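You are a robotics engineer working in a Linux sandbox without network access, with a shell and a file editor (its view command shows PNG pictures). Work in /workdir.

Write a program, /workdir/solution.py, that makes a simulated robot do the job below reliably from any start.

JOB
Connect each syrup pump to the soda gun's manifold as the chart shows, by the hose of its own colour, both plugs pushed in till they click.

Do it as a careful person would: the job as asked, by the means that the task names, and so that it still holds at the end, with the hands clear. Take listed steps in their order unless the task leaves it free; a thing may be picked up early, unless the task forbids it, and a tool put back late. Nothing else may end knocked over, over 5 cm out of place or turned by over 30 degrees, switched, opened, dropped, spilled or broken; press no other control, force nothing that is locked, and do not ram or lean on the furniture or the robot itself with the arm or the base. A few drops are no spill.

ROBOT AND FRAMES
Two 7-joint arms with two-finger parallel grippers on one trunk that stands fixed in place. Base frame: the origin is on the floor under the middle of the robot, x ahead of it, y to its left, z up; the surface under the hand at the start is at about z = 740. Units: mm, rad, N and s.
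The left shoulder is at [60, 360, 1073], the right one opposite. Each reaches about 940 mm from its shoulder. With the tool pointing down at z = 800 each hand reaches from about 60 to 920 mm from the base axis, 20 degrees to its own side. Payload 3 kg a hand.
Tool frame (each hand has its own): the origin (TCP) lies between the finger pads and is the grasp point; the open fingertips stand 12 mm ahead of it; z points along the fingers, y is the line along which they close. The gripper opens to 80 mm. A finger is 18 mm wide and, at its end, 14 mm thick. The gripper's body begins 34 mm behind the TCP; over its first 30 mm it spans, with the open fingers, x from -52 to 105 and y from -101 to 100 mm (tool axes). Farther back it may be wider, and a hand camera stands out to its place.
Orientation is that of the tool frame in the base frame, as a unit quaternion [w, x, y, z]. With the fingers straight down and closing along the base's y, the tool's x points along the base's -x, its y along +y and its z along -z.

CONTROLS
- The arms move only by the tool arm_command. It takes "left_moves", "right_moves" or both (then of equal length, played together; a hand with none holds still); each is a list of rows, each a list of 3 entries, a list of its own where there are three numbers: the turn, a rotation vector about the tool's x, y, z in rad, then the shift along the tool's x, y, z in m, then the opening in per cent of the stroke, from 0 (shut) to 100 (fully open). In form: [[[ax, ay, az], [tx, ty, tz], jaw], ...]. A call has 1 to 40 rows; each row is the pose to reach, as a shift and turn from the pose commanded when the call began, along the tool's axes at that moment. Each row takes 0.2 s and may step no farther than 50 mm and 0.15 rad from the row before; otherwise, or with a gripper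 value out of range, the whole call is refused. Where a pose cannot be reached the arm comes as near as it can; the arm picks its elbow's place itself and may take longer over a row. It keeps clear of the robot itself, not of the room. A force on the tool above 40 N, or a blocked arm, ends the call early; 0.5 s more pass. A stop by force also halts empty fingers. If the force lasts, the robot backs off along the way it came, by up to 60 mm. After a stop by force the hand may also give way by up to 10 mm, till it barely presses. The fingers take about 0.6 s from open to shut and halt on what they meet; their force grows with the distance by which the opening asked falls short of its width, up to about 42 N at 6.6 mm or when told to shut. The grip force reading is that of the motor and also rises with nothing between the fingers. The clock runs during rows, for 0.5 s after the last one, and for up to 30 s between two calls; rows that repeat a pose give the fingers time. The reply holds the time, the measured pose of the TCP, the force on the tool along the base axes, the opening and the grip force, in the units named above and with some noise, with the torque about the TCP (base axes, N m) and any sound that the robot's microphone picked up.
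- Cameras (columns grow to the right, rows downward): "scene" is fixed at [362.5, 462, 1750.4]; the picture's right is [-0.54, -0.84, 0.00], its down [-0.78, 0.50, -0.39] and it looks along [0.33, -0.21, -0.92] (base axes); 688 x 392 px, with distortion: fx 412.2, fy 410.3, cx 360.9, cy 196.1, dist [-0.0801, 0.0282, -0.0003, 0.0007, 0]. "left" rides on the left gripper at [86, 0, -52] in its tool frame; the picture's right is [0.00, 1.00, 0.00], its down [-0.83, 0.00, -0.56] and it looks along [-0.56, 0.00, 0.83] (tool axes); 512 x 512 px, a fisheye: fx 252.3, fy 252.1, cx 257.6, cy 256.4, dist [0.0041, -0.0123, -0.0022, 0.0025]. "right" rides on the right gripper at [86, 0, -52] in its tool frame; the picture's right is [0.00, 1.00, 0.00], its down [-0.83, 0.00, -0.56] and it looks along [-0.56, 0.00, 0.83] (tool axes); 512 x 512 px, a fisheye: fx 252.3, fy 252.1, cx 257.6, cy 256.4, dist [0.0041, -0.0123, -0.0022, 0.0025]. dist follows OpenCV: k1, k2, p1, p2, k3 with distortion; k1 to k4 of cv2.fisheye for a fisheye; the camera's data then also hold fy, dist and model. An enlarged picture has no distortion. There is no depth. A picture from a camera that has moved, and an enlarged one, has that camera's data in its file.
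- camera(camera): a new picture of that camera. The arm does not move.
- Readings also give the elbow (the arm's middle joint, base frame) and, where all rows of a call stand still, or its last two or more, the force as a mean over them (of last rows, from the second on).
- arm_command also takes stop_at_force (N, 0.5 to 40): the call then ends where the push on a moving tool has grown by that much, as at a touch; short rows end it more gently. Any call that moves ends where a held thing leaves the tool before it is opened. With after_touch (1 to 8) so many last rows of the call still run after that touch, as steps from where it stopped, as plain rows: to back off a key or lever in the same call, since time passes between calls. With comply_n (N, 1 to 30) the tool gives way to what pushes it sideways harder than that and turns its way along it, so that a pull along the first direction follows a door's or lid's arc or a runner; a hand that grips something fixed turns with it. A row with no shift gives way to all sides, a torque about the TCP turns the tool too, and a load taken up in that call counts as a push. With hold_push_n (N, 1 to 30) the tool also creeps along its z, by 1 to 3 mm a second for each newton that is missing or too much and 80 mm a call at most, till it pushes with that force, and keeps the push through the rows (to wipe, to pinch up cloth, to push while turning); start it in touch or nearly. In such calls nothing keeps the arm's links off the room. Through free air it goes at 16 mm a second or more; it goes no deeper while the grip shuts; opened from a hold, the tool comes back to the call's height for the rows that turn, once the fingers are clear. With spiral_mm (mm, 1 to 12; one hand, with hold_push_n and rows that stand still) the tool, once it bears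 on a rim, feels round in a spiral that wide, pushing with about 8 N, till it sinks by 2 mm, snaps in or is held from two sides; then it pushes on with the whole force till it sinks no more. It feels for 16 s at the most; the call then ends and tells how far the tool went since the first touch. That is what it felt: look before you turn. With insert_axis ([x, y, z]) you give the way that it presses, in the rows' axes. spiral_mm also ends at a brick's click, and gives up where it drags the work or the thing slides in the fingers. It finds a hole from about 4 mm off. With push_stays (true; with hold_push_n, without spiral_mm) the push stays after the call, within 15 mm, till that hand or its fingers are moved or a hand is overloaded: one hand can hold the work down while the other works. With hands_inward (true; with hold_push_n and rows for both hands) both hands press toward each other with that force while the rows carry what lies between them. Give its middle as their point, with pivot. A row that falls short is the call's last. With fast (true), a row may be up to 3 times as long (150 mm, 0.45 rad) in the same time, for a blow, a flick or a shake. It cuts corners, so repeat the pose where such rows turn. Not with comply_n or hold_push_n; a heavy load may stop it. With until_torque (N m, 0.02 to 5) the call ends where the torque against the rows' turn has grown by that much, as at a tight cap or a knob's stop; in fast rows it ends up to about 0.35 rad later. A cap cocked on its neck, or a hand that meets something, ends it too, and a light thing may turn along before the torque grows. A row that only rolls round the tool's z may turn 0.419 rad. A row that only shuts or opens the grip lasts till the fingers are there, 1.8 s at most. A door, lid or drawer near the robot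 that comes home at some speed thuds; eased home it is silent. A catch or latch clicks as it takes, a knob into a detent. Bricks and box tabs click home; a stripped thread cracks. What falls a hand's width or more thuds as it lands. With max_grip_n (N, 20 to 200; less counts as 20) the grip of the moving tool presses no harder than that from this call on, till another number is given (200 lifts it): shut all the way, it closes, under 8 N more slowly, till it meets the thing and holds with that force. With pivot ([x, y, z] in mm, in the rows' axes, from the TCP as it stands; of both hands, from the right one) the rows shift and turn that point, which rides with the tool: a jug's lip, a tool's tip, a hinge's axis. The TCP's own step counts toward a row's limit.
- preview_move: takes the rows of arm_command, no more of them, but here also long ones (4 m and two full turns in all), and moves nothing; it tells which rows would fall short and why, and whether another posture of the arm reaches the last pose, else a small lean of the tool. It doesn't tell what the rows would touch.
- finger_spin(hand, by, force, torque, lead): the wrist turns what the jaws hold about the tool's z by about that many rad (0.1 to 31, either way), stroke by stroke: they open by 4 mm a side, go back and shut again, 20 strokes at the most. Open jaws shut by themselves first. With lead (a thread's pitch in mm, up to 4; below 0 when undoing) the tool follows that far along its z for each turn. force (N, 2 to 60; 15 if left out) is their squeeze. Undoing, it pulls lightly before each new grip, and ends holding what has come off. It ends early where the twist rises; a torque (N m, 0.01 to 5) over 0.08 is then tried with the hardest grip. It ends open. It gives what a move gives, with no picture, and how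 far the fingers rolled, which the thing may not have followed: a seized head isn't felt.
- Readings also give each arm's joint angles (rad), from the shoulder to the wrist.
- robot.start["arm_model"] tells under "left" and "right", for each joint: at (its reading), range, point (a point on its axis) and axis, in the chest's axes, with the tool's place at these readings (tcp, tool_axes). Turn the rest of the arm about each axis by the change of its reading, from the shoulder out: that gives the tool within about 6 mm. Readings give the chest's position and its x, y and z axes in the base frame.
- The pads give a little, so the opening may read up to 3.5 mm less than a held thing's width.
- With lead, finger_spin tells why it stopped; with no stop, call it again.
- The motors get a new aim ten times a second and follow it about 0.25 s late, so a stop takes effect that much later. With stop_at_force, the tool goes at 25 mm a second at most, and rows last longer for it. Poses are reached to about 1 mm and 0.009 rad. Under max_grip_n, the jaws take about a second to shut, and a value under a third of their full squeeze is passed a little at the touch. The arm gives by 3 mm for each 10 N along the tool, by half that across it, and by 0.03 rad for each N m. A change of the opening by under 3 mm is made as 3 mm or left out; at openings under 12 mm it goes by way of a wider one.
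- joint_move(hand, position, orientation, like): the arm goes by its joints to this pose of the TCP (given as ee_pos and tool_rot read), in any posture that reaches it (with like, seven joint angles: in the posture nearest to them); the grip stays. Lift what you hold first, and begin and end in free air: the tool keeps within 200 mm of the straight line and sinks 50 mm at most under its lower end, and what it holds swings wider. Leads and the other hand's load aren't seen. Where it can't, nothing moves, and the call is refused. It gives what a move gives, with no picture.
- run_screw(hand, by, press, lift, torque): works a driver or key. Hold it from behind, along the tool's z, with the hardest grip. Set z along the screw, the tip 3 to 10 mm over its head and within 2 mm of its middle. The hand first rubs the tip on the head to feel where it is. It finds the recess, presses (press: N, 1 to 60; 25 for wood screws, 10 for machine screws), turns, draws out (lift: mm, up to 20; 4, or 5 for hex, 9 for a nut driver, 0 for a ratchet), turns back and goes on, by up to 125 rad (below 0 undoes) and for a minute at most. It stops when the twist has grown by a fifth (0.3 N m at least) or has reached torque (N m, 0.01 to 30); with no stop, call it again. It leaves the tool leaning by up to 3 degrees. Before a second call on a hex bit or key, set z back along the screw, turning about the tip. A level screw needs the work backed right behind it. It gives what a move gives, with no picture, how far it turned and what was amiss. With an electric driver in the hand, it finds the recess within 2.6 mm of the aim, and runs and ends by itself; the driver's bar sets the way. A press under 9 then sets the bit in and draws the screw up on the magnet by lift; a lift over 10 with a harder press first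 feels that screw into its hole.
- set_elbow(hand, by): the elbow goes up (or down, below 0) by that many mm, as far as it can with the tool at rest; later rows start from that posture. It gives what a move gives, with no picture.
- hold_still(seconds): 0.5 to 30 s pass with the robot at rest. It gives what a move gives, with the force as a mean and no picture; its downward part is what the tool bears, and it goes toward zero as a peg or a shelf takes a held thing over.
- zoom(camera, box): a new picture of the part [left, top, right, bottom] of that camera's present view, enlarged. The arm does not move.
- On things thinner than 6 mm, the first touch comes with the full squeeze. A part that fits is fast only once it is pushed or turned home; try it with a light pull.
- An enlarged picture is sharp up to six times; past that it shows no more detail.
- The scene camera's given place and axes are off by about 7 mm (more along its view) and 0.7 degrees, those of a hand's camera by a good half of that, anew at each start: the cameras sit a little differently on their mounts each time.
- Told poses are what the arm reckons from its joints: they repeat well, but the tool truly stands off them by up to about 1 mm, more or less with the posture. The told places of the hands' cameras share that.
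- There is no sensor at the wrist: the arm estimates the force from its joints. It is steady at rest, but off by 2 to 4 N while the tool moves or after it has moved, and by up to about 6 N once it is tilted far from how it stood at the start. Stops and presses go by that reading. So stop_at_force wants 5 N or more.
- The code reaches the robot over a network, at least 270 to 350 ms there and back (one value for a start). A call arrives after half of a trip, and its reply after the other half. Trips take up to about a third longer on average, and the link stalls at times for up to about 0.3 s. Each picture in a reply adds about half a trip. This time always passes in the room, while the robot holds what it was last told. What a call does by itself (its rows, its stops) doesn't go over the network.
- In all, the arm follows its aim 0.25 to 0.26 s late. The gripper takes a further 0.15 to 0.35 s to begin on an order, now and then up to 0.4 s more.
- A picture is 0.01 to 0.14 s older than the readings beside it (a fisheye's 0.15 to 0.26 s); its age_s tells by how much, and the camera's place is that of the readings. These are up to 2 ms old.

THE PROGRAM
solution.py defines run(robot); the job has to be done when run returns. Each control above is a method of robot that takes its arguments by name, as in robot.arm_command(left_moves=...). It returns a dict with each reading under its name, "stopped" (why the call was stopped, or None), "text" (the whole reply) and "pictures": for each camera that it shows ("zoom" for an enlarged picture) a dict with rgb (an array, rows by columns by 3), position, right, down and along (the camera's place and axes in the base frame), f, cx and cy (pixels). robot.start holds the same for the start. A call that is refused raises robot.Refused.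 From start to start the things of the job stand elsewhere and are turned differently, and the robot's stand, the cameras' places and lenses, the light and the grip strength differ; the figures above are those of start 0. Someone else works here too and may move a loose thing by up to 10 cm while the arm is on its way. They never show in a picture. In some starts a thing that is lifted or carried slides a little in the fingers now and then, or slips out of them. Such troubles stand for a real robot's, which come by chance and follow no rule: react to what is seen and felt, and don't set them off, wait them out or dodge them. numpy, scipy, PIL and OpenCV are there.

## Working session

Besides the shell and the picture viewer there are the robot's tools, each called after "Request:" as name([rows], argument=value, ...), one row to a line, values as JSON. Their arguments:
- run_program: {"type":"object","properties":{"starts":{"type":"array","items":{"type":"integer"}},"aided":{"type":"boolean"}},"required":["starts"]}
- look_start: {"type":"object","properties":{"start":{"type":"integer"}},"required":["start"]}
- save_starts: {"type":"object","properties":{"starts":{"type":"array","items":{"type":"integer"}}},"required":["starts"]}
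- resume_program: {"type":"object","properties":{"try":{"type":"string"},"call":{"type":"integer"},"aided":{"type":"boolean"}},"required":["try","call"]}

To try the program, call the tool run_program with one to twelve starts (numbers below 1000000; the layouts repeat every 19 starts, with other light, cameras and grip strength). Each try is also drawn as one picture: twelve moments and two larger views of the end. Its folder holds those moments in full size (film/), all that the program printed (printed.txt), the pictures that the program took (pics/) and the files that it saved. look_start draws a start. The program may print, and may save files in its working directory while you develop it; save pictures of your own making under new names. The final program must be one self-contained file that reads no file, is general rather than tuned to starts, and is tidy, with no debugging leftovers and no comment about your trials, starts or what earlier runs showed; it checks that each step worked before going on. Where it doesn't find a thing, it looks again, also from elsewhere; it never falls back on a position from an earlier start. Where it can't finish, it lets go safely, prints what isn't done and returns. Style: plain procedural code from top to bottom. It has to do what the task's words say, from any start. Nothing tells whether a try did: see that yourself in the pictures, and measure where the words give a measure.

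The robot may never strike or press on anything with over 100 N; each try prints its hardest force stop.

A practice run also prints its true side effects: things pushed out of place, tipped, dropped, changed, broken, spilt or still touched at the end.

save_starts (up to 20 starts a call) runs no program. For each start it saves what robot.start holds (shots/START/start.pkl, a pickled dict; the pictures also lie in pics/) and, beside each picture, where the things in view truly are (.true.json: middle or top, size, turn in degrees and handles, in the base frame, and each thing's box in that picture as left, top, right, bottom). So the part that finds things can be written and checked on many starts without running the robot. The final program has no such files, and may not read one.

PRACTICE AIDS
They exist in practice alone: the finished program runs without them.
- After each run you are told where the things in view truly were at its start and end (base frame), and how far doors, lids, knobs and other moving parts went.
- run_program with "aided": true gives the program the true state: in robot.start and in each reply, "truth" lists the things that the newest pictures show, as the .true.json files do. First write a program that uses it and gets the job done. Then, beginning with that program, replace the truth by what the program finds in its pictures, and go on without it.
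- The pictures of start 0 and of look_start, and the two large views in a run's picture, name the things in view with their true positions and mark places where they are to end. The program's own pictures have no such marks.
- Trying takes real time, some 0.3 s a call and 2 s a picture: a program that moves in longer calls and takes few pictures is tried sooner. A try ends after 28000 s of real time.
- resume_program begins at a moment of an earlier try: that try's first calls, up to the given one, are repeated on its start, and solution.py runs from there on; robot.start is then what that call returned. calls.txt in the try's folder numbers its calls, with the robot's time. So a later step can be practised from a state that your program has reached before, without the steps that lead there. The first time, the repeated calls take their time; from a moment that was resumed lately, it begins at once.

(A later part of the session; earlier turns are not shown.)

```bash
cd /workdir && cat src/d_plan.py
```

```text
# ---------------------------------------------------------------- room for the hand

def hand_points(opening):
    """Points on the underside and flanks of the fingers, the gripper, its camera and the wrist."""
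    points = [(x, side * (opening / 2 + y), z) for z, thickness in ((12, 14), (2, 14), (-7, 14), (-16, 20), (-25, 25))
              for x in np.linspace(-9, 9, 5) for y in np.linspace(0, thickness, 5) for side in (1, -1)]
    points += [(x, y, z) for z, half in ((-35, 19), (-60, 22), (-85, 25), (-110, 27))
               for x in (-half, 0, half) for y in np.linspace(-102, 102, 25)]
    points += [(x, y, z) for x in (-35, -52) for y in (-22, 0, 22) for z in (-48, -88)]
    points += [(x, y, z) for x, z in ((50, -62), (75, -60), (97, -50), (112, -68)) for y in (-15, 0, 15)]
    points += [70 * heading(angle) - 200 * UP for angle in range(0, 360, 30)]
    return np.array(points, float)


OPEN_HAND, HOSE_HAND, SHUT_HAND = hand_points(GRIP_OPENING), hand_points(HOSE_OPENING), hand_points(0)


def overlap(job, heights, station, hand=OPEN_HAND):
    """How far the hand at this station would have to rise to be clear of a height map."""
    points = station[0] + hand @ station[1].T
    return (heights[cell(job, points)] + job['table'] - points[:, 2]).max()


def way_is_clear(job, heights, start, end, hand=OPEN_HAND):
    return all(overlap(job, heights, (start[0] + part * (end[0] - start[0]), (start, end)[round(part)][1]), hand) <= 0
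               for part in np.linspace(0, 1, 8))


def obstacles(scene, own, margin):
    """The height map of everything but one hose, widened by a margin."""
    hoses = np.max([heights for colour, heights in scene['hoses'].items() if colour != own], 0)
    return np.maximum(scene['fixed'], ndimage.maximum_filter(hoses, 2 * margin + 1))


def fingertip_drop(pitch):
    """How far the lowest edge of a finger lies below the TCP."""
    return 12 * np.cos(np.radians(pitch)) + 9 * abs(np.sin(np.radians(pitch)))


def grip_station(plug, pitch=PITCH, roll=0.0, along=0.0, lift=0.0):
    """The hand round a lying plug, with the fingertips 1 mm plus the lift over the counter."""
    upward = -orientation(plug['yaw'], 0, roll)[:, 2]
    above = fingertip_drop(pitch) + 1 + lift - PLUG_RADIUS
    at = plug['at'] + (along - GRIP_BACK * pitch / PITCH) * heading(plug['yaw']) + above * upward / upward[2]
    return at, orientation(plug['yaw'], pitch, roll)


def tightness(job, heights, plug):
    """By how much other things keep the plug from lying flat and being gripped fully."""
    bed = heights[cell(job, plug['at'] + np.outer(np.arange(-24, 25, 3), heading(plug['yaw'])))]
    return max(bed.max(), overlap(job, heights, grip_station(plug)) - FULL_GRIP, 0)


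def light_grip(job, heights, plug):
    """The arguments of grip_station that get the most hold on a plug; None if there is no room."""
    choices = []
    for pitch, roll, along in product((0, PITCH, -12), (0, 12, -12), (0, 7, -7)):
        lift = max(0, overlap(job, heights, grip_station(plug, pitch, roll, along)) + 0.5)
        if lift <= LIGHT_GRIP - abs(roll) / 6:
            choices.append((lift + abs(pitch) / 20 + abs(roll) / 3 + abs(along) / 3, pitch, roll, along, lift))
    return min(choices)[1:] if choices else None


def depth(job, point):
    """How far a point lies in front of the boxes."""
    return job['face'] - point[0]


def outward(plug):
    return 1 if plug['side'] == 0 else -1


def half_plugged(job, plug):
    return (plug['colour'], 1 - plug['side']) in job['plugged']


def free_place(job, scene, plug, lane, grip, tolerance):
    """The nearest place, from this lane on, where the plug is free; else one within the tolerance."""
    heights = obstacles(scene, plug['colour'], 4)
    anchor = plug['path'][min(110, len(plug['path']) - 1)]
    pulls = (0, 15, -15) if half_plugged(job, plug) else (0, 20, 40, 60)

    def bearing(point):
        return np.degrees(np.arctan2(point[1] - anchor[1], point[0] - anchor[0]))
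    choices = []
    for x, pull in product(np.arange(job['face'] - lane, job['front'] + EDGE_MARGIN - 4, -4), pulls):
        at = np.array([x, plug['at'][1] + pull * outward(plug), plug['at'][2]])
        place = dict(plug, at=at, yaw=plug['yaw'] + bearing(at) - bearing(plug['at']))
        distance = np.linalg.norm(at - plug['at'])
        if distance < 14 or not way_is_clear(job, scene['fixed'], *(grip_station(p, *grip[:3], 20) for p in (plug, place))):
            continue
        crossed = heights[cell(job, np.linspace(plug['at'], at, 40))] > 0
        tight = tightness(job, heights, place)
        if tight <= tolerance:
            choices.append((distance + abs(pull) / 2 + 40 * (np.diff(crossed * 1) > 0).sum() + 200 * (tight > 0), len(choices), place))
    return min(choices)[2] if choices else None


def hose_grips(job, scene, plug, pull):
    """Stations at which the hose can be gripped and pulled that way; the roomiest near the plug first."""
    heights, path = obstacles(scene, plug['colour'], 3), plug['path']
    slopes = np.gradient(ndimage.uniform_filter1d(path, 9, 0, mode='nearest'), axis=0)
    lengths, grips = path_lengths(path), []
    for point, length, slope in list(zip(path, lengths, slopes))[::3]:
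        yaw = np.degrees(np.arctan2(*(slope * np.sign(slope[1]) * outward(plug))[::-1]))
        at, axes = np.r_[point, job['table'] + fingertip_drop(0) + 1], orientation(yaw, 0)
        if (45 < length < lengths[-1] - 45 and overlap(job, heights, (at, axes), HOSE_HAND) <= 0
                and not heights[cell(job, at + np.outer(np.arange(-9, 10, 3), axes[:, 1]))].any()
                and way_is_clear(job, scene['fixed'], (at, axes), (at + pull, axes), HOSE_HAND)):
            ahead = (point - path.mean(0)) @ pull[:2] / np.linalg.norm(pull)
            grips.append((abs(ahead - 130), len(grips), (at, axes)))
    return [station for _, _, station in sorted(grips)]


# ---------------------------------------------------------------- choosing a step
# A step is (what to do, the plug that it serves, where the fingers come down, further arguments).

def connect_steps(job, scene, plug):
    if tightness(job, obstacles(scene, plug['colour'], 1), plug) == 0:
        yield connect, plug, plug['at'], ()


def shift_steps(job, scene, plug, lane, tolerance=15):
    grip = light_grip(job, obstacles(scene, plug['colour'], 1), plug)
    place = grip and free_place(job, scene, plug, lane, grip, tolerance)
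    if place:
        yield shift, plug, plug['at'], (grip, place)


def slide_steps(job, scene, plug):
    """Lengthwise pulls of one loose hose that give the fingers more room round this plug."""
    before, slides = tightness(job, obstacles(scene, plug['colour'], 1), plug), []
    for first, last in zip(scene['plugs'], scene['plugs'][1:]):
        if first['colour'] != last['colour']:
            continue
        hose, chord = scene['hoses'][first['colour']], first['at'] - last['at']
        for amount in np.outer((30, 38, 48, 60, 80, 100), (1, -1)).ravel():
            pull = amount * chord / np.linalg.norm(chord)
            moved = np.roll(hose, np.round(pull[:2]).astype(int), (0, 1))
            after = dict(scene, hoses=dict(scene['hoses'], **{first['colour']: moved}))
            then = dict(plug, at=plug['at'] + pull * (first['colour'] == plug['colour']))
            tight = tightness(job, obstacles(after, plug['colour'], 5), then)
            lead = first if amount > 0 else last
            way = lead['at'] + np.linspace(0, 1, 12)[:, None] * pull * (1 + 28 / abs(amount))
            if tight < min(before - 2, LIGHT_GRIP) and not scene['fixed'][cell(job, way)].any() and way[-1, 0] > job['front'] + 18:
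                slides.append((abs(amount) + 70 * (tight > 0), len(slides), lead, pull))
    for _, _, lead, pull in sorted(slides)[:3]:
        for station in hose_grips(job, scene, lead, pull)[:1]:
            yield slide, lead, station[0], (station, pull)


def rake_steps(job, scene, plug, lane):
    """Strokes that hook the hose from behind and draw it from the boxes; those near the plug first."""
    heights, axes, path = obstacles(scene, None, 1), orientation(0, PITCH), plug['path']
    slopes = np.gradient(ndimage.uniform_filter1d(path, 9, 0, mode='nearest'), axis=0)
    wanted = max(25, (lane - depth(job, plug['at'])) / 1.2)
    strokes = []
    for point, length, slope in list(zip(path, path_lengths(path), slopes))[::2]:
        goal = min(depth(job, point) + wanted, max(lane + 35, depth(job, point) + 60), job['face'] - job['front'] - RAKE_MARGIN)
        if abs(slope[1]) < abs(slope[0]) or goal < depth(job, point) + 15:
            continue
        for behind in (15, 13, 18, 22, 27, 33, 40):
            start = np.array([point[0] + behind, point[1], job['table'] + fingertip_drop(PITCH) + 1.5])
            end = np.r_[job['face'] - goal + 10, start[1:]]
            if overlap(job, heights, (start, axes), SHUT_HAND) <= 0 and way_is_clear(job, scene['fixed'], (start, axes), (end, axes), SHUT_HAND):
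                strokes.append((abs(length - 45) + 3 * abs(behind - 15), len(strokes), start, end))
                break
    for _, _, start, end in sorted(strokes):
        yield rake, plug, start, (start, end)


def room_steps(job, scene, plug, lane):
    yield from shift_steps(job, scene, plug, lane)
    if depth(job, plug['at']) < LATER_LANE - 14:
        yield from islice(rake_steps(job, scene, plug, lane), 0, 9, 4)


def lane_for(job, colour, first):
    """How far from the boxes a hose's plugs should lie, given the hose that comes first."""
    return FIRST_LANE if colour == first and not job['plugged'] else LATER_LANE


def crowded(job, scene, first):
    """(plug, lane) for those too near the boxes or in the way of such ones, the outermost first."""
    moves = []
    for side in (0, 1):
        taken = 0
        for plug in sorted((p for p in scene['plugs'] if p['side'] == side), key=lambda p: depth(job, p['at'])):
            lane = min(max(lane_for(job, plug['colour'], first), taken + LANE_WIDTH), job['face'] - job['front'] - EDGE_MARGIN)
            if depth(job, plug['at']) < lane - 15:
                moves.append((plug, lane))
                taken = lane
    return sorted(moves, key=lambda item: -item[1])


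def next_hose(job, scene):
    """The plugs of the hose to work on: one that is half done, else one that lies near and on top."""
    def lateness(colour):
        ends = [plug for plug in scene['plugs'] if plug['colour'] == colour]
        return (np.mean([depth(job, plug['at']) for plug in ends]) + 70 * (scene['under'][colour] > 2)
                + (len(ends) == 1) * (-1000 if half_plugged(job, ends[0]) else 1000))
    colour = min(sorted({plug['colour'] for plug in scene['plugs']}), key=lateness)
    return [plug for plug in scene['plugs'] if plug['colour'] == colour]


def trouble_after(job, scene, plug, other):
    """How awkwardly the other plug of a hose will lie once this one is plugged in."""
    reach = np.sqrt(BENT_SPAN ** 2 - (depth(job, other['at']) - BEND_DEPTH) ** 2)
    y = job['sockets'][plug['colour'], plug['side']][1] + outward(other) * reach
    pushed = outward(other) * (y - other['at'][1])
    at = np.array([other['at'][0] + np.clip(pushed / 4, -20, 20), y, other['at'][2]])
    tight = tightness(job, obstacles(scene, plug['colour'], 9), dict(other, at=at, yaw=90 * outward(other)))
    return (max(0, pushed) + 40 * (tight > 0) + 100 * (tight > LIGHT_GRIP)
            + 150 * (at[0] < job['front'] + 22) + 300 * (y > job['wall'] - 40))


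def possible_steps(job, scene):
    """Every step that would help, the most useful first."""
    ends = next_hose(job, scene)
    colour = ends[0]['colour']
    lane = lane_for(job, colour, colour)
    if not half_plugged(job, ends[0]):
        for plug, wanted in crowded(job, scene, colour):
            yield from room_steps(job, scene, plug, wanted)
    if len(ends) == 2:
        troubles = [trouble_after(job, scene, *pair) for pair in (ends, ends[::-1])]
        ends = [ends[k] for k in np.argsort(troubles) if troubles[k] < min(troubles) + 100]
    for plug in ends:
        yield from connect_steps(job, scene, plug)
    for plug in ends:
        yield from shift_steps(job, scene, plug, lane, 0)
    for plug in ends:
        yield from slide_steps(job, scene, plug)
    for plug, other in product(ends, scene['plugs']):
        if (other['colour'] != colour and other['side'] == plug['side']
                and tightness(job, ndimage.maximum_filter(scene['hoses'][other['colour']], 3), plug) > 0):
            yield from shift_steps(job, scene, other, max(LATER_LANE, depth(job, plug['at']) + LANE_WIDTH))
    for plug in ends:
        yield from room_steps(job, scene, plug, lane)
    for plug in scene['plugs']:
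        yield from connect_steps(job, scene, plug)
    for plug in scene['plugs']:
        yield from room_steps(job, scene, plug, LATER_LANE)


def choose_step(job, scene):
    """The first step not yet tried at that spot; failing that, the one tried least."""
    repeats = []
    for step in possible_steps(job, scene):
        tries = sum(done[0] is step[0] and done[1]['colour'] == step[1]['colour']
                    and np.linalg.norm(done[2] - step[2]) < 10 for done in job['steps'])
        if not tries:
            return step
        repeats.append((tries, len(repeats), step))
    return min(repeats)[2] if repeats else None
```

```bash
cd /workdir && cat src/e_act.py
```

```text
# ---------------------------------------------------------------- moving plugs and hoses

def come_down(job, station, opening):
    """Lower the hand gently; returns how far short of the station something stopped it."""
    at, axes = station
    if move(job, [(at + 20 * UP, axes)], opening, 10, stop_at_force=12):
        move(job, [station], opening, 2.5, 1, stop_at_force=8)
    return pose(job)[0][2] - at[2]


def let_go(job, opening=GRIP_OPENING):
    set_fingers(job, opening)
    nudge(job, 70 * UP, opening)


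def touch_counter(job, scene):
    """Feel the counter's height with the shut fingers, on a bare spot."""
    near = (job['xs'] < job['face'] - 70)[:, None] & (job['ys'] > job['rows'][1, 1]) & (job['ys'] < job['rows'][0, 1])
    room = ndimage.distance_transform_edt(job['counter'] & (obstacles(scene, None, 0) == 0)) * near
    i, j = np.unravel_index(room.argmax(), room.shape)
    at, axes = np.array([job['xs'][i], job['ys'][j], job['table'] + fingertip_drop(PITCH)]), orientation(0, PITCH)
    travel(job, [(at + 60 * UP, axes), (at, axes)])
    move(job, [(at + 60 * UP, axes), (at + 15 * UP, axes)], 0, rest=1)
    touched = not nudge(job, -30 * UP, 0, 1, stop_at_force=6)
    height = pose(job)[0][2] - fingertip_drop(PITCH)
    nudge(job, 70 * UP, 0)
    if not touched:
        raise RuntimeError('the counter is not where it should be')
    job['table'] = height


def pick_up(job, plug, grip, onward, slack):
    """Look at a plug again from close by and grip it; its place in the tool frame, or None."""
    at, axes = grip_station(plug, *grip)
    travel(job, [(at + 80 * UP, axes), (at, axes)] + onward)
    seen = fit_plug(job, view_from(job, (at + 80 * UP, axes), GRIP_OPENING), plug)
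    if seen['score'] < 0.45 or np.linalg.norm(seen['at'] - plug['at']) > 7:
        return None
    short = come_down(job, grip_station(seen, *grip), GRIP_OPENING)
    if short <= slack:
        set_fingers(job, 0)
        if holding(job):
            at, axes = pose(job)
            return axes.T @ (seen['at'] - at) * [1, 0, 1]
    let_go(job)
    return None


def put_down(job, place, pitch, offset):
    axes = orientation(place['yaw'], pitch)
    at = place['at'] - axes @ offset
    if move(job, [(at + 25 * UP, axes)], 0, 20) and holding(job):
        come_down(job, (at, axes), 0)
    held = holding(job)
    let_go(job)
    return held


def shift(job, plug, grip, place):
    """Lift a plug a little and lay it down at a better place."""
    offset = pick_up(job, plug, grip, [grip_station(place, grip[0])], LIGHT_GRIP + 1.5 - grip[3])
    if offset is None:
        return False
    nudge(job, 22 * UP, 0, 11)
    return put_down(job, place, grip[0], offset)


def slide(job, plug, station, pull):
    """Look at a hose again from close by, grip it and draw it lengthwise."""
    at, axes = station
    travel(job, [(at + 80 * UP, axes), station, (at + pull, axes)])
    view = view_from(job, (at + 80 * UP, axes), HOSE_OPENING)
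    offsets = np.arange(-30, 31.0)
    patch = np.r_[at[:2], job['table'] + HOSE_HEIGHT / 2] + offsets[:, None, None] * axes[:, 0] + offsets[:, None] * axes[:, 1]
    share = paint(sample(view, patch), job['wood'])[plug['colour']][24:-24, 22:-22].mean(0)
    if share.sum() < 2.5:
        return False
    at = at + np.average(offsets[22:-22], weights=share) * axes[:, 1]
    gripped = come_down(job, (at, axes), HOSE_OPENING) < 2.5
    if gripped:
        set_fingers(job, 0)
        gripped = 2.5 < job['now']['left_opening'] < HOSE_HEIGHT + 2
    if gripped:
        move(job, [(at + 4 * UP, axes), (at + 4 * UP + pull, axes)], 0, 5, stop_at_force=10)
    let_go(job, HOSE_OPENING)
    return gripped


def rake(job, plug, start, end):
    """Set the shut fingers down behind a hose and draw them towards the robot."""
    axes = orientation(0, PITCH)
    travel(job, [(start + 100 * UP, axes), (start, axes), (end, axes)])
    move(job, [(start + 100 * UP, axes)], 0, rest=1)
    landed = come_down(job, (start, axes), 0) < 2.5
    if landed:
        move(job, [(end, axes)], 0, 10, stop_at_force=10)
    at = pose(job)[0] + 3 * landed * AHEAD
    move(job, [(at, axes), (at + 100 * UP, axes)], 0)
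    return landed


# ---------------------------------------------------------------- plugging in

def socket_station(job, key, offset, gap):
    """The hand with a plug's body this far from its socket; near the wall it leans away."""
    socket = job['sockets'][key]
    axes = orientation(0, PITCH, 10 if job['wall'] - socket[1] < 115 else 0)
    return socket - (PLUG_HALF + gap) * AHEAD - axes @ offset, axes


def way_to_socket(job, key, offset, start):
    """Up, clear of the wall, round to face the boxes, and down to just before the socket."""
    ready, axes = socket_station(job, key, offset, STEM + 10)

    def high(at, back=0.0, off_wall=0.0):
        return np.array([at[0] - back, min(at[1], job['wall'] - off_wall), job['table'] + 102])
    return [(high(start[0]), start[1]), (high(start[0], 0, 130), start[1]), (high(ready, 45, 130), axes),
            (high(ready, 45), axes), (ready - 6 * AHEAD, axes), (ready, axes)]


def gap_left(job, key, offset):
    return socket_station(job, key, offset, 0)[0][0] - pose(job)[0][0]


def enter_socket(job, key, offset):
    """Bring the stem up to the socket and feel round for the hole; True once it is in."""
    nudge(job, (gap_left(job, key, offset) + 10) * AHEAD, 0, 2, stop_at_force=10)
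    if holding(job) and not heard(job, 'snap'):
        nudge(job, np.zeros(3), 0, rest=1, hold_push_n=14, spiral_mm=6, insert_axis=(pose(job)[1].T @ AHEAD).tolist())
    return heard(job, 'snap') or holding(job) and 'sank' in str(job['now']['stopped']) and gap_left(job, key, offset) < STEM - 3


def push_home(job, key, offset):
    """Push a plug whose stem is in the socket, harder the second time; True at the click."""
    for force in (28, 35):
        if holding(job) and not heard(job, 'snap'):
            nudge(job, (gap_left(job, key, offset) + 14) * AHEAD, 0, 2, stop_at_force=force)
    return heard(job, 'snap')


def leave_socket(job):
    set_fingers(job, GRIP_OPENING - 1)
    at, axes = pose(job)
    move(job, [(at + [-12, 0, 40], axes), (at + [-70, 0, 120], axes)], GRIP_OPENING - 1)


def press_again(job, key):
    """Take a new grip on a plug that sits in its socket and push; 'clicked', 'firm', or None if it is gone."""
    offset = orientation(0, PITCH).T @ [GRIP_BACK, 0, -GRIP_ABOVE]
    at, axes = socket_station(job, key, offset, 5)
    if np.linalg.norm(pose(job)[0] - at) > 20:
        travel(job, [(at + 90 * UP, axes), (at, axes)])
        move(job, [(at + 90 * UP, axes)], GRIP_OPENING - 1)
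        come_down(job, (at, axes), GRIP_OPENING - 1)
    for _ in range(3):
        set_fingers(job, GRIP_OPENING - 1)
        move(job, [(at, axes)], GRIP_OPENING - 1, 3, 1, stop_at_force=8)
        set_fingers(job, 0)
        if not holding(job):
            return None
        if push_home(job, key, offset):
            return 'clicked'
    return 'firm'


def connect(job, plug):
    """Pick a plug up and push it into its socket; if it will not click, lay it back."""
    key, start = (plug['colour'], plug['side']), grip_station(plug)
    offset = pick_up(job, plug, (), way_to_socket(job, key, start[1].T @ (plug['at'] - start[0]), start), 1.5)
    if offset is None:
        return False
    way = way_to_socket(job, key, offset, pose(job))
    if move(job, way, 0, 25, 1) and holding(job):
        if enter_socket(job, key, offset) and (push_home(job, key, offset) or press_again(job, key) == 'clicked'):
            job['plugged'].add(key)
            leave_socket(job)
            return True
        if holding(job):
            move(job, way[::-1], 0, 20)
    if holding(job):
        move(job, way[:1], 0, 20)
        put_down(job, plug, PITCH, offset)
    else:
        leave_socket(job)
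    return False


def check_doubtful(job):
    """After the sound of a plug coming loose, make sure of every plug that was in."""
    for key in sorted(job['doubtful']):
        if not press_again(job, key):
            job['plugged'].discard(key)
        leave_socket(job)
        job['doubtful'].discard(key)


# ---------------------------------------------------------------- the job

def prepare(job):
    """Park the right hand, find the sockets, read the chart and measure the counter."""
    move(job, [(np.array([400.0, -420.0, 1080.0]), pose(job, 'right')[1])], WIDE, hand='right')
    find_sockets(job)
    views = overview(job)
    measure_counter(job, views)
    touch_counter(job, read_counter(job, views))
    read_chart(job)


def work(job):
    idle = 0
    while len(job['steps']) < MOST_STEPS and idle < 3:
        check_doubtful(job)
        scene = survey(job)
        if len(job['plugged']) == 2 * len(COLOURS) and not job['doubtful']:
            return
        step = choose_step(job, scene) if scene['plugs'] else None
        idle = 0 if step else idle + 1
        if step:
            action, plug, _, arguments = step
            job['steps'].append(step)
        if not step or not action(job, plug, *arguments):
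            job['setbacks'] += 1


def stand_clear(job):
    """Lay down whatever is still held and lift the hand out of the way."""
    if holding(job):
        at, axes = pose(job)
        at[0] = min(at[0], job['face'] - LATER_LANE)
        move(job, [(at, axes)], 0, 20)
        come_down(job, (np.r_[at[:2], job['table'] + fingertip_drop(PITCH) + 1], axes), 0)
        let_go(job)
    at, axes = pose(job)
    move(job, [(np.r_[at[:2], max(at[2], job['table'] + 220)], axes)], GRIP_OPENING)


def run(robot):
    job = dict(robot=robot, now=robot.start, arm=robot.start['arm_model']['left'],
               chest=np.array(robot.start['chest position'], float), table=ROUGH_TABLE, face=630.0, wall=560.0,
               names={0: 'left', 1: 'right'}, plugged=set(), doubtful=set(), steps=[], setbacks=0)
    try:
        prepare(job)
        work(job)
    except (RuntimeError, robot.Refused) as trouble:
        print('Stopped:', trouble)
    stand_clear(job)
    undone = [f"{colour} hose at its {job['names'][side]} end" for colour, side in product(COLOURS, (0, 1))
              if (colour, side) not in job['plugged'] - job['doubtful']]
    print('Not connected: ' + ', '.join(undone) if undone else 'All five hoses are connected.')
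```

```bash
cd /workdir && cat src/c_table.py
```

```text
# ---------------------------------------------------------------- the counter, seen from above
# Maps have 1 mm cells; their first axis is x (job['xs']) and their second y (job['ys']).

def cell(job, points):
    return tuple(np.clip(np.round(points[..., k] - job[axis][0]).astype(int), 0, len(job[axis]) - 1)
                 for k, axis in enumerate(('xs', 'ys')))


def overview(job, variant=0):
    """Two views that cover the counter; each variant takes them from somewhat other places."""
    back, left, height = ((120, 0, 240), (150, -35, 270), (95, 20, 215))[variant % 3]
    ys = (min(job['rows'][0, 1] + left, job['wall'] - 170), job['rows'][1, 1] - 25 + left)
    stations = [(np.array([job['face'] - back, y, job['table'] + height]), orientation(0, -20)) for y in ys]
    stations.sort(key=lambda station: abs(station[0][1] - pose(job)[0][1]))
    travel(job, stations)
    return [view_from(job, station) for station in stations]


def top_view(job, views, height):
    grid = level_grid(job['xs'], job['ys'], job['table'] + height)
    weights = np.exp([-abs(job['ys'] - view['at'][1]) / 8 for view in views])
    weights = (weights / weights.sum(0))[:, None, :, None]
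    return (weights * [sample(view, grid) for view in views]).sum(0).astype(np.float32)


def measure_counter(job, views):
    """Find the wood's tint, the front edge, the wall, the boxes and what else stands about."""
    rows = job['rows']
    xs = job['xs'] = round(job['face']) + np.arange(-420, 40.0)
    ys = job['ys'] = np.arange(round(rows[1, 1]) - 310, round(rows[0, 1]) + 260.0)
    image = top_view(job, views, 0)
    deep, wide = (xs > job['face'] - 250) & (xs < job['face'] - 30), (ys > rows[1, 1] - 80) & (ys < rows[0, 1] + 90)
    job['wood'] = np.median(tint(image[deep][:, wide]).reshape(-1, 2), 0)
    grey = paint(image, job['wood'])['grey']
    woody = np.median(np.log(image[:, wide, 0] + 3) - grey[:, wide], 1)
    job['front'] = xs[(ndimage.gaussian_filter1d(woody, 1.5, order=1) * (xs < job['face'] - 150)).argmax()]
    rise = ndimage.gaussian_filter1d(np.median(grey[deep], 0), 2, order=1) * (ys > rows[0, 1] + 90)
    job['wall'] = max(ys[rise.argmax()] + 2, row_points(rows[0])[0, 1] + 100)
    job['boxes'] = np.zeros(grey.shape, bool)
    for x, y, _, spacing in rows:
        job['boxes'][np.ix_(xs > x - 3, abs(ys - y) < 2.5 * spacing + 7)] = True
    job['counter'] = (xs > job['front'])[:, None] & (xs < job['face'] + 25)[:, None] & (ys < job['wall'] - 5) & ~job['boxes']


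def stamp(job, heights, at, yaw, back, ahead, half_width, height):
    """Raise a map to this height over a rectangle that lies along the heading."""
    along, across = heading(yaw), heading(yaw + 90)
    corners = np.array([at + a * along + b * half_width * across for a, b in ((-back, 1), (ahead, 1), (ahead, -1), (-back, -1))])
    area = cv2.fillConvexPoly(np.zeros(heights.shape, np.uint8), np.c_[cell(job, corners)[::-1]].astype(np.int32), 1)
    heights[area > 0] = np.maximum(heights[area > 0], height)


def band(job, path, width):
    """The cells along a path."""
    line = np.c_[cell(job, path)[::-1]].astype(np.int32)
    return cv2.polylines(np.zeros(job['counter'].shape, np.uint8), [line], False, 1, width) > 0


def plug_candidates(job, share):
    """The places and axes that look most like a plug's body."""
    a, b = np.mgrid[-26:27:2, -26:27:2]
    share = cv2.GaussianBlur(share, (0, 0), 0.6)[::2, ::2]
    yaws, responses = np.arange(0, 180, 10), []
    for cos, sin, _ in map(heading, yaws):
        along, across = abs(a * cos + b * sin), abs(b * cos - a * sin)
        flanks = (along < 14) * ramp(across, 3, 4) * ramp(across, 8, 7)
        core = (along < 14) * ramp(across, 4, 3)
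        beside = (along < 20) * ramp(across, 11, 12) * ramp(across, 16, 15)
        kernel = 0.8 * flanks / flanks.sum() + 0.2 * core / core.sum() - 0.6 * beside / beside.sum()
        responses.append(cv2.filter2D(share, -1, kernel.astype(np.float32)))
    best, which, plugs = np.max(responses, 0), np.argmax(responses, 0), []
    while len(plugs) < 5 and best.max() > 0.45:
        i, j = np.unravel_index(best.argmax(), best.shape)
        plugs.append(dict(at=np.array([job['xs'][2 * i], job['ys'][2 * j], job['table'] + PLUG_RADIUS]),
                          yaw=float(yaws[which[i, j]]), score=float(best[i, j])))
        best[max(i - 15, 0):i + 16, max(j - 15, 0):j + 16] = 0
    return plugs


def hose_paths(job, own, others, points):
    """The cheapest way between each two points: along the colour, else under other hoses."""
    cost = (1 + (1 - cv2.GaussianBlur(own, (0, 0), 1.5)) * np.where(others > 0.4, 4, 30))[::2, ::2]
    height, width = cost.shape
    index = np.arange(cost.size).reshape(cost.shape)
    starts, ends, costs = [], [], []
    for down, right in ((0, 1), (1, 0), (1, 1), (1, -1)):
        starts.append(index[:height - down, max(0, -right):width - max(0, right)].ravel())
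        ends.append(starts[-1] + down * width + right)
        costs.append((cost.flat[starts[-1]] + cost.flat[ends[-1]]) * np.hypot(down, right))
    graph = sparse.csr_matrix((np.concatenate(costs), (np.concatenate(starts), np.concatenate(ends))), (cost.size,) * 2)
    nodes = [index[tuple(k // 2 for k in cell(job, point))] for point in points]
    towards = dijkstra(graph, directed=False, indices=nodes, return_predecessors=True)[1]
    paths = {}
    for first, last in zip(*np.triu_indices(len(nodes), 1)):
        chain = [nodes[first]]
        while chain[-1] != nodes[last]:
            chain.append(towards[last, chain[-1]])
        i, j = np.divmod(chain, width)
        paths[first, last] = ndimage.uniform_filter1d(np.c_[job['xs'][2 * i], job['ys'][2 * j]], 5, 0, mode='nearest')
    return paths


def path_lengths(path):
    return np.r_[0, np.linalg.norm(np.diff(path, axis=0), axis=1).cumsum()]


def fit_plug(job, view, plug):
    """Refine a lying plug's place and heading by its outline as this camera would see it."""
    offsets = np.arange(-50, 50.1, 0.5)
    at, eye = plug['at'], view['at']
    share = paint(sample(view, level_grid(at[0] + offsets, at[1] + offsets, at[2])), job['wood'], 0.5)[plug['colour']]

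    def outline(yaw, radius, start, end):
        angles = (np.arange(8) + 0.5) * np.pi / 4
        ring = 1.08 * radius * (np.outer(np.cos(angles), heading(yaw + 90)) + np.outer(np.sin(angles), UP))
        points = np.vstack([at + ring + along * heading(yaw) for along in (start, end)])
        points = eye + (points - eye) * ((at[2] - eye[2]) / (points[:, 2:] - eye[2]))
        hull = cv2.convexHull(np.round((points - at + 50)[:, 1::-1] * 32).astype(np.int32))
        return cv2.fillConvexPoly(np.zeros(share.shape, np.uint8), hull, 1, shift=4)
    turns, scores = np.arange(-15, 16, 3), []
    for yaw in plug['yaw'] + turns:
        body = outline(yaw, PLUG_RADIUS, -PLUG_HALF, PLUG_HALF)
        bare = 1 - (outline(yaw, 5, -PLUG_HALF - 10, -PLUG_HALF) | outline(yaw, 4, PLUG_HALF, PLUG_HALF + STEM) & ~body)
        rim = cv2.dilate(body, cv2.getStructuringElement(cv2.MORPH_ELLIPSE, (13, 13))) - body
        kernel = (body * 1.0 - rim) * bare / (body * bare).sum()
        scores.append(cv2.matchTemplate(share, kernel[20:-20, 20:-20].astype(np.float32), cv2.TM_CCORR))
    tops = np.max(scores, (1, 2))
    i, j = peak(scores[tops.argmax()])
    turn = np.average(turns, weights=np.clip(tops - tops.max() + 0.02, 0, None))
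    return dict(plug, at=at + [i / 2 - 10, j / 2 - 10, 0], yaw=(plug['yaw'] + turn + 180) % 360 - 180, score=tops.max())


def find_hose(job, views, colour, low, high):
    """The lying plugs of a hose, each with its side and the hose's way from it."""
    free = [side for side in (0, 1) if (colour, side) not in job['plugged']]
    others = np.max([low[other] for other in COLOURS if other != colour], 0)
    plugs = plug_candidates(job, high[colour])
    if not plugs:
        return []

    def unseen(path):
        return (np.maximum(low[colour], others)[cell(job, path)] < 0.3).sum()
    if len(free) == 2:
        paths = hose_paths(job, low[colour], others, [plug['at'] for plug in plugs])
        doubts = {pair: unseen(path) / 40 + abs(path_lengths(path)[-1] - HOSE_SPAN) / 150
                  - sum(plugs[k]['score'] for k in pair) for pair, path in paths.items()}
        if doubts and min(doubts.values()) < 0:
            pair = min(doubts, key=doubts.get)
            ends = [dict(plugs[pair[0]], path=paths[pair]), dict(plugs[pair[1]], path=paths[pair][::-1])]
            ends.sort(key=lambda plug: -plug['at'][1])
            return [face_plug(job, views, dict(plug, colour=colour, side=side)) for side, plug in enumerate(ends)]
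        parts, count = ndimage.label(ndimage.binary_dilation(low[colour] > 0.5, iterations=3))
        i, j = np.nonzero(parts == 1 + np.bincount(parts[parts > 0] - 1, minlength=1).argmax())
        if not len(i):
            return []
        anchor = np.array([job['xs'][i[len(i) // 2]], job['ys'][j[len(i) // 2]]])
    else:
        anchor = job['sockets'][colour, 1 - free[0]] - 10 * AHEAD
    paths = hose_paths(job, low[colour], others, [anchor] + [plug['at'] for plug in plugs])
    doubts = [unseen(paths[0, k + 1]) / 60 - path_lengths(paths[0, k + 1])[-1] / 1000 - plug['score'] for k, plug in enumerate(plugs)]
    best = int(np.argmin(doubts))
    side = free[0] if len(free) == 1 else int(plugs[best]['at'][1] < anchor[1])
    plug = face_plug(job, views, dict(plugs[best], colour=colour, side=side, path=paths[0, best + 1][::-1]))
    return [plug] if plug['score'] > 0.5 else []


def face_plug(job, views, plug):
    """The plug heading away from its hose, and measured in the nearer view."""
    behind = plug['path'][min(20, len(plug['path']) - 1)]
    if (plug['at'][:2] - behind) @ heading(plug['yaw'])[:2] < 0:
        plug = dict(plug, yaw=plug['yaw'] - 180)
    return fit_plug(job, min(views, key=lambda view: abs(view['at'][1] - plug['at'][1])), plug)


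def read_counter(job, views):
    """The lying plugs, and height maps of what is fixed and of each hose."""
    arch = HOSE_HEIGHT / 2 + (job['rows'][0, 2] - job['table'] - HOSE_HEIGHT / 2) * ramp(job['face'] - job['xs'], 190, 50)
    low, high, aloft = [{name: share * job['counter'] for name, share in paint(top_view(job, views, height), job['wood']).items()}
                        for height in (HOSE_HEIGHT / 2, PLUG_RADIUS, arch[:, None])]
    between_rows = (job['ys'] > job['rows'][1, 1] - 110) & (job['ys'] < job['rows'][0, 1] + 120)
    scene = dict(plugs=[], hoses={}, under={})
    for colour in COLOURS:
        if (colour, 0) in job['plugged'] and (colour, 1) in job['plugged']:
            loop = ndimage.binary_opening((aloft[colour] > 0.4) & between_rows, np.ones((3, 3)))
            scene['hoses'][colour] = ndimage.maximum_filter(loop, 3) * 20.0
            continue
        plugs = find_hose(job, views, colour, low, high)
        seen = ndimage.binary_opening(low[colour] > 0.5, np.ones((3, 3)))
        heights = HOSE_HEIGHT * (seen & band(job, plugs[0]['path'], 15) | band(job, plugs[0]['path'], 3) if plugs else seen)
        for plug in plugs:
            stamp(job, heights, plug['at'], plug['yaw'], PLUG_HALF + 11, PLUG_HALF + STEM + 1, 6, 13.5)
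            stamp(job, heights, plug['at'], plug['yaw'], PLUG_HALF + 1, PLUG_HALF + 1, PLUG_RADIUS + 1, 2 * PLUG_RADIUS)
        scene['plugs'] += plugs
        scene['hoses'][colour] = heights
    loose = {plug['colour']: plug['path'] for plug in scene['plugs']}
    for colour, path in loose.items():
        along = cell(job, path[15:-15])
        covers = [((low[other][along] > 0.5) & (low[colour][along] < 0.3)).sum() for other in loose if other != colour]
        scene['under'][colour] = sum(covers)
    scene['fixed'] = fixed_heights(job, low['grey'] * (ndimage.maximum_filter(scene['hoses']['white'], 9) <= HOSE_HEIGHT))
    return scene


def fixed_heights(job, grey):
    xs, ys = job['xs'], job['ys']
    things = cv2.morphologyEx((grey > 0.35).astype(np.uint8), cv2.MORPH_OPEN, cv2.getStructuringElement(cv2.MORPH_ELLIPSE, (21, 21)))
    things[:, ys > job['rows'][1, 1] - 130] = 0
    heights = ndimage.maximum_filter(things, 15) * np.where(xs > job['face'] - 25, 110.0, 60.0)[:, None]
    heights[xs > job['face'] + 25] = np.where((ys < job['rows'][1, 1] - 108) & (ys > job['rows'][1, 1] - 215), 30, 112)
    heights[job['boxes']] = 112
    heights[:, ys > job['wall'] - 6] = 1000
    for key in job['plugged']:
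        stamp(job, heights, job['sockets'][key], 0, 46, 0, 12, job['sockets'][key][2] - job['table'] + 10)
    return heights


def survey(job):
    """Look at the counter; from other places too while a plug is missing."""
    missing = 2 * len(COLOURS) - len(job['plugged'])
    scenes = []
    for variant in range(3):
        scenes.append(read_counter(job, overview(job, variant + job['setbacks'])))
        if sum(plug['score'] > 0.5 for plug in scenes[-1]['plugs']) == missing:
            break
    return max(scenes, key=lambda scene: sum(plug['score'] for plug in scene['plugs']))
```

```bash
cd /workdir && cat src/b_sockets.py src/z_dev.py
```

```text
# ---------------------------------------------------------------- the sockets
# A row of five sockets is (x, y, z of the middle one, spacing). Row 0 is the one on the left.

def row_points(row):
    x, y, z, spacing = row
    return np.array([[x, y + k * spacing, z] for k in (2, 1, 0, -1, -2)])


def hole_contrast(image, cell_size):
    """How much darker a socket-sized disc is than the darkest quarter, and the whole, of its rim."""
    light = np.log(image.max(-1) + 12)
    reach = int(np.ceil(10 / cell_size))
    a, b = np.mgrid[-reach:reach + 1, -reach:reach + 1] * cell_size
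    radius = np.hypot(a, b)

    def mean(weights):
        return cv2.filter2D(light, -1, (weights / weights.sum()).astype(np.float32))

    def within(limit):
        return np.clip((limit - radius) / cell_size + 0.5, 0, 1)
    rim = within(9.5) - within(5.5)
    quarters = [mean(rim * side) for side in (a >= abs(b), -a >= abs(b), b >= abs(a), -b >= abs(a))]
    disc = mean(within(4.0))
    return np.min(quarters, 0) - disc, np.mean(quarters, 0) - disc


def rough_rows(views):
    """Sweep an upright plane over the counter for two rows of five dark holes."""
    ys, zs = np.arange(-200, 760, 2.0), ROUGH_TABLE + np.arange(40, 61, 2.0)
    found = np.zeros((len(ys), 5))
    for x in np.arange(540, 920, 5.0):
        contrasts = [hole_contrast(sample(view, upright_grid(x, ys, zs)), 2.0)[0] for view in views]
        holes = np.mean([np.clip(ndimage.maximum_filter(c, 3), 0, 0.5) for c in contrasts], 0)
        for spacing in range(36, 50, 2):
            five = np.array([np.roll(holes, k * spacing // 2, 1) for k in range(-2, 3)])
            score = cv2.GaussianBlur(five.mean(0) + five.min(0), (0, 0), 1) / 2
            rows = np.c_[score.max(0), np.full(len(ys), x), ys, zs[score.argmax(0)], np.full(len(ys), spacing)]
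            found = np.where(rows[:, :1] > found[:, :1], rows, found)
    first = found[found[:, 0].argmax()]
    rest = found[(abs(ys - first[2]) > 200) & (abs(found[:, 1] - first[1]) < 45)]
    if not len(rest) or rest[:, 0].max() < 0.08:
        return None
    return np.array(sorted([first[1:], rest[rest[:, 0].argmax(), 1:]], key=lambda row: -row[1]))


def spot_holes(view, row, reach):
    """(number, pixel) of the row's holes that show clearly within reach of where they should be."""
    offsets = np.arange(-reach - 10, reach + 10.1, 0.5)
    points = row_points(row)
    contrasts = [hole_contrast(sample(view, upright_grid(x, y + offsets, z + offsets)), 0.5) for x, y, z in points]
    together = sum(np.clip(least, 0, 0.6) for least, _ in contrasts)[20:-20, 20:-20]
    top, left = np.add(np.unravel_index(together.argmax(), together.shape), 14)
    spots = []
    for number, (point, (least, mean)) in enumerate(zip(points, contrasts)):
        i, j = np.add(peak(mean[top:top + 13, left:left + 13]), (top, left))
        hole = point + [0, offsets[0] + j / 2, offsets[0] + i / 2]
        pixel, ray, index = project(view, hole), hole - view['at'], (round(i), round(j))
        if (least[index] > max(0.15, 0.6 * mean[index]) and ray[0] > 0.5 * np.linalg.norm(ray)
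                and np.linalg.norm(pixel - view['lens'][2:]) < 235):
            spots.append((number, pixel))
    return spots if len(spots) >= 3 else []


def adjust(sightings, rows, mount):
    """The rows and the camera's mount that best explain all sightings, and the misfits in mm."""
    guess = np.r_[mount, rows.ravel()]

    def misfit(values):
        parts = [values[:3] / 8, values[3:6] / 0.015, (values[6:] - guess[6:]) / 30]
        for view, side, spots in sightings:
            if spots:
                points = row_points(values[6:].reshape(2, 4)[side])[[number for number, _ in spots]]
                error = project(remounted(view, values[:6]), points) - [pixel for _, pixel in spots]
                parts.append((error * np.linalg.norm(points - view['at'], axis=1)[:, None] / view['lens'][0]).ravel())
        return np.concatenate(parts)
    fit = least_squares(misfit, guess, loss='soft_l1', x_scale=[1] * 3 + [0.005] * 3 + [1] * 8)
    return fit.x[6:].reshape(2, 4), fit.x[:6], fit.fun[14:]


def calibrate(job, rows, views):
    """Look at both rows from several sides and distances; True if that fixes them and the camera's mount."""
    looks = (((235, 0, 27, 0), (300, 35, 15, 0), (235, 0, -3, 0), (235, 10, 22, 25)),
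             ((235, 0, 27, 0), (300, -35, 15, 0), (235, 0, 22, -25), (260, 35, 22, 15)))
    mount, sightings = np.zeros(6), []
    job['face_views'] = [[], []]
    for side in (0, 1):
        for number in range(len(looks[side])):
            stations = [(rows[side, :3] - orientation(*angles) @ (distance * CAMERA_AIM + CAMERA_PLACE), orientation(*angles))
                        for distance, *angles in looks[side]]
            if number == 0:
                travel(job, stations)
            move(job, [stations[number]], WIDE, rest=1)
            view = take_view(job)
            job['face_views'][side].append(view)
            sightings.append((view, side, spot_holes(remounted(view, mount), rows[side], 17)))
            rows, mount, _ = adjust(sightings, rows, mount)
    for reach in (9, 4):
        sightings = [(view, side, spot_holes(remounted(view, mount), rows[side], reach))
                     for view in views + sum(job['face_views'], []) for side in (0, 1)]
        rows, mount, misfits = adjust(sightings, rows, mount)
    job['rows'], job['mount'] = rows, mount
    whole = [sum(len(spots) == 5 for _, s, spots in sightings if s == side) for side in (0, 1)]
    return min(whole) >= 3 and misfits.std() < 0.6


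def find_sockets(job):
    for x, y, z in ((450, 320, 960), (400, 260, 1020), (500, 380, 990)):
        stations = [(np.array([x, y - shift, z], float), orientation(0, 14)) for shift in (0, 190)]
        travel(job, stations)
        job['mount'] = np.zeros(6)
        views = [view_from(job, station) for station in stations]
        rows = rough_rows(views)
        if rows is not None:
            job['face'], job['wall'] = rows[:, 0].min(), row_points(rows[0])[0, 1] + 100
            if calibrate(job, rows, views):
                job['face'] = job['rows'][:, 0].mean()
                return
    raise RuntimeError('the sockets were not found')


# ---------------------------------------------------------------- labels and chart

def match_colours(shares):
    """For five patches and their shares of paint: which patch has which colour; None if unclear."""
    table = np.array([[patch[colour].mean() for colour in COLOURS[:4]] for patch in shares])
    table = np.c_[table, 0.3 - table.max(1)]
    colours, patches = linear_sum_assignment(-table.T)
    return dict(zip(COLOURS, patches)) if table[patches, colours].min() > 0.12 else None


def glyph(light):
    """A light figure on a dark ground, brought to a standard place and size."""
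    low, high = np.percentile(light, (35, 98))
    ink = ramp(light, low + 0.3 * (high - low), high + 1e-3)
    parts, count = ndimage.label(ink > 0.15)
    if count == 0:
        return np.zeros(625)
    ink = ink * (parts == 1 + ndimage.sum(ink, parts, range(1, count + 1)).argmax())
    places = np.indices(ink.shape).reshape(2, -1)
    middle = np.average(places, 1, ink.ravel())
    spread = np.sqrt(np.average((places - middle[:, None]) ** 2, 1, ink.ravel()))
    grid = np.mgrid[-2.4:2.4:25j, -2.4:2.4:25j].reshape(2, -1) * spread[:, None] + middle[:, None]
    figure = ndimage.gaussian_filter(ndimage.map_coordinates(ink, grid, order=1).reshape(25, 25), 1.0).ravel()
    return (figure - figure.mean()) / (np.linalg.norm(figure - figure.mean()) + 1e-9)


def face_patches(job, side, ys, zs):
    """A patch of the box's face at each socket; the median over the views takes the fingers out."""
    views = [remounted(view, job['mount']) for view in job['face_views'][side]]
    return [np.median([sample(view, upright_grid(x, y + ys, z + zs)) for view in views], 0).astype(np.float32)
            for x, y, z in row_points(job['rows'][side])]


def chart_entries(job, view):
    """For each colour the figure at the end of its line on the chart; None if the chart is unclear."""
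    up, across = np.meshgrid(np.arange(380, -60, -1.0), job['rows'][:, 1].mean() + np.arange(420, -320, -1.0), indexing='ij')
    image = sample(view, np.stack([job['face'] + 130 + 0.56 * up, across, job['table'] + 40 + 0.83 * up], -1))
    light = image.max(-1)
    paper = ndimage.minimum_filter(ndimage.maximum_filter(image.min(-1), (45, 75)), (45, 75))
    dark = ndimage.binary_fill_holes(ndimage.binary_opening(light < 0.6 * paper, np.ones((2, 2))))
    dark = ndimage.binary_opening(ndimage.binary_closing(dark, np.ones((1, 25))), np.ones((15, 30)))
    plates = [(rows, columns) for rows, columns in ndimage.find_objects(ndimage.label(dark)[0])
              if 18 < rows.stop - rows.start < 45 and 38 < columns.stop - columns.start < 85]
    for _, columns in plates:
        column = [plate for plate in plates if abs(plate[1].start - columns.start) < 18]
        if len(column) == 5 and columns.start > 200:
            shares = paint(image, job['wood'])
            lines = [{c: shares[c][rows, max(0, cols.start - 270):cols.start] for c in COLOURS} for rows, cols in column]
            order = match_colours(lines)
            return order and {c: glyph(light[column[order[c]]][2:-2, 8:-8]) for c in COLOURS}
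    return None


def read_chart(job):
    """Set job['sockets']: for each colour its socket in the left row and in the right one."""
    near = np.arange(-15, 15.1)
    labels = [match_colours([paint(patch, job['wood']) for patch in face_patches(job, side, near, near)]) for side in (0, 1)]
    if bool(labels[0]) == bool(labels[1]):
        raise RuntimeError('the pumps could not be told from the manifold')
    pump = 0 if labels[0] else 1
    patches = face_patches(job, 1 - pump, np.arange(17, -17, -0.5), np.arange(46, 15, -0.5))
    numbers = np.array([glyph(patch.max(-1)) for patch in patches])
    for back, left, height, pitch in ((130, 20, 320, 34), (110, -30, 340, 30), (170, 70, 300, 38), (90, 20, 280, 36)):
        at = np.array([job['face'] - back, job['rows'][:, 1].mean() + left, job['table'] + height])
        travel(job, [(at, orientation(0, pitch))])
        entries = chart_entries(job, view_from(job, (at, orientation(0, pitch))))
        if entries:
            likeness = np.array([entries[colour] for colour in COLOURS]) @ numbers.T
            lines, inlets = linear_sum_assignment(-likeness)
            if likeness[lines, inlets].min() > 0.6 and (likeness.argmax(1) == inlets).sum() >= 4:
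                job['sockets'] = {}
                for colour, inlet in zip(COLOURS, inlets):
                    job['sockets'][colour, pump] = row_points(job['rows'][pump])[labels[pump][colour]]
                    job['sockets'][colour, 1 - pump] = row_points(job['rows'][1 - pump])[inlet]
                job['names'] = {pump: 'pump', 1 - pump: 'manifold'}
                return
    raise RuntimeError('the chart could not be read')




# ================================================================ DEV ONLY
import pickle as _pickle, time as _time, traceback as _tb
_LOG = open('log.txt', 'w')
_D = dict(events=[], truth=None)
def _log(*a): print(*a, file=_LOG, flush=True)
def _r(v, n=1): return np.round(np.asarray(v, float), n).tolist()
def _small(v):
    return dict(v, rgb=np.clip(v['rgb'], 0, 255).astype(np.uint8))
def _state(job):
    return {k: (set(v) if isinstance(v, set) else v) for k, v in job.items() if k in ('table','face','wall','plugged','doubtful','setbacks','mount','rows','wood','xs','ys','front','sockets','names','arm','chest')}
def _save(kind, job, **k):
    with open('ev.pkl', 'ab') as f: _pickle.dump(dict(kind=kind, n=_D.get('n', 0), time=job['now']['time'], state=_state(job), truth=_D['truth'], now={a: b for a, b in job['now'].items() if a not in ('pictures', 'truth', 'arm_model')}, **k), f)
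_call = call
def call(job, control, **a):
    r = _call(job, control, **a)
    _D['n'] = _D.get('n', 0) + 1
    ex = [l.split('; the commanded')[0].replace('the force on the tool changed by as much as was asked', 'touch').replace(' (left hand)', '')[:150] for l in r['text'].split('\n') if not l.startswith(('time', 'left_', 'right_', 'chest', 'right joints', 'left joints', 'truth', 'stops so far', 'hardest press'))]
    g = {k: v for k, v in a.items() if k in ('stop_at_force', 'spiral_mm', 'max_grip_n')}
    _log('  ', _D['n'], control[:5], list(g.values()) or '', 't', r['time'], r['left_ee_pos'], 'F', r['left_contact_force'], 'o', r['left_opening'], 'elb', round(r['left_elbow'][1]), ex or '', '|', _r(r['left_joint angles'], 2))
    return r
def take_view(job):
    r = job['robot'].camera(camera='left')
    _D['n'] = _D.get('n', 0) + 1
    _D['truth'] = r.get('truth')
    picture = r['pictures']['left']
    v = dict(rgb=np.asarray(picture['rgb'], np.float32), at=np.array(picture['position'], float),
             axes=np.array([picture['right'], picture['down'], picture['along']], float),
             lens=(picture['f'], picture['fy'], picture['cx'], picture['cy']), dist=np.array(picture['dist']))
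    _save('view', job, view=_small(v), who=[f.name for f in _tb.extract_stack()][-6:-1])
    return v
def _pl(job, p): return f"{p['colour'][0]}{p['side']}({depth(job, p['at']):.0f},{p['at'][1]:.0f},{p['yaw']:.0f},{p['score']:.2f})"
def _wrap(name, before=None, after=None):
    f = globals()[name]
    def g(*a, **k):
        if before: before(*a, **k)
        r = f(*a, **k)
        if after: after(r, *a, **k)
        return r
    g.__name__ = name
    globals()[name] = g
_wrap('find_sockets', after=lambda r, job: _log('ROWS', _r(job['rows']), 'mount', _r(job['mount'], 3)))
_wrap('measure_counter', after=lambda r, job, v: _log('COUNTER front', job['front'], 'wall', job['wall'], 'wood', _r(job['wood'], 2)))
_wrap('touch_counter', after=lambda r, job, s: _log('TABLE', job['table']))
_wrap('read_chart', after=lambda r, job: _log('CHART', {k: _r(v[1], 0) for k, v in job['sockets'].items()}))
_wrap('read_counter', after=lambda r, job, v: _log('SCENE', ' '.join(_pl(job, p) for p in r['plugs']), {c[0]: int(n) for c, n in r['under'].items() if n}))
MOST_STEPS = 38
for _n in ('connect', 'shift', 'rake', 'slide'):
    _wrap(_n, before=lambda job, plug, *a, _n=_n: _log('STEP', len(job['steps']), _n, _pl(job, plug), [(_pl(job, x) if isinstance(x, dict) else _r(x[0]) if isinstance(x, tuple) and len(x) == 2 else _r(x)) for x in a]),
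          after=lambda r, *a: _log('  => OK' if r else '  => FAILED'))
_wrap('pick_up', after=lambda r, *a: _log('   offset', r if r is None else _r(r)))
_fit = fit_plug
def fit_plug(job, view, plug):
    r = _fit(job, view, plug)
    if _tb.extract_stack()[-2].name == 'pick_up': _log('   hover', _pl(job, r), _r(r['at'] - plug['at']))
    return r
_wrap('enter_socket', before=lambda job, key, off: take_view(job))
_wrap('push_home', after=lambda r, job, key, off: _log('   push', r, 'gap', _r(gap_left(job, key, off))))
_run = run
def run(robot):
    try: _run(robot)
    except Exception:
        _log(_tb.format_exc()); print(_tb.format_exc()[-600:])
    import resource; _log('CPU', _time.process_time(), 'MB', resource.getrusage(resource.RUSAGE_SELF).ru_maxrss // 1024)
```

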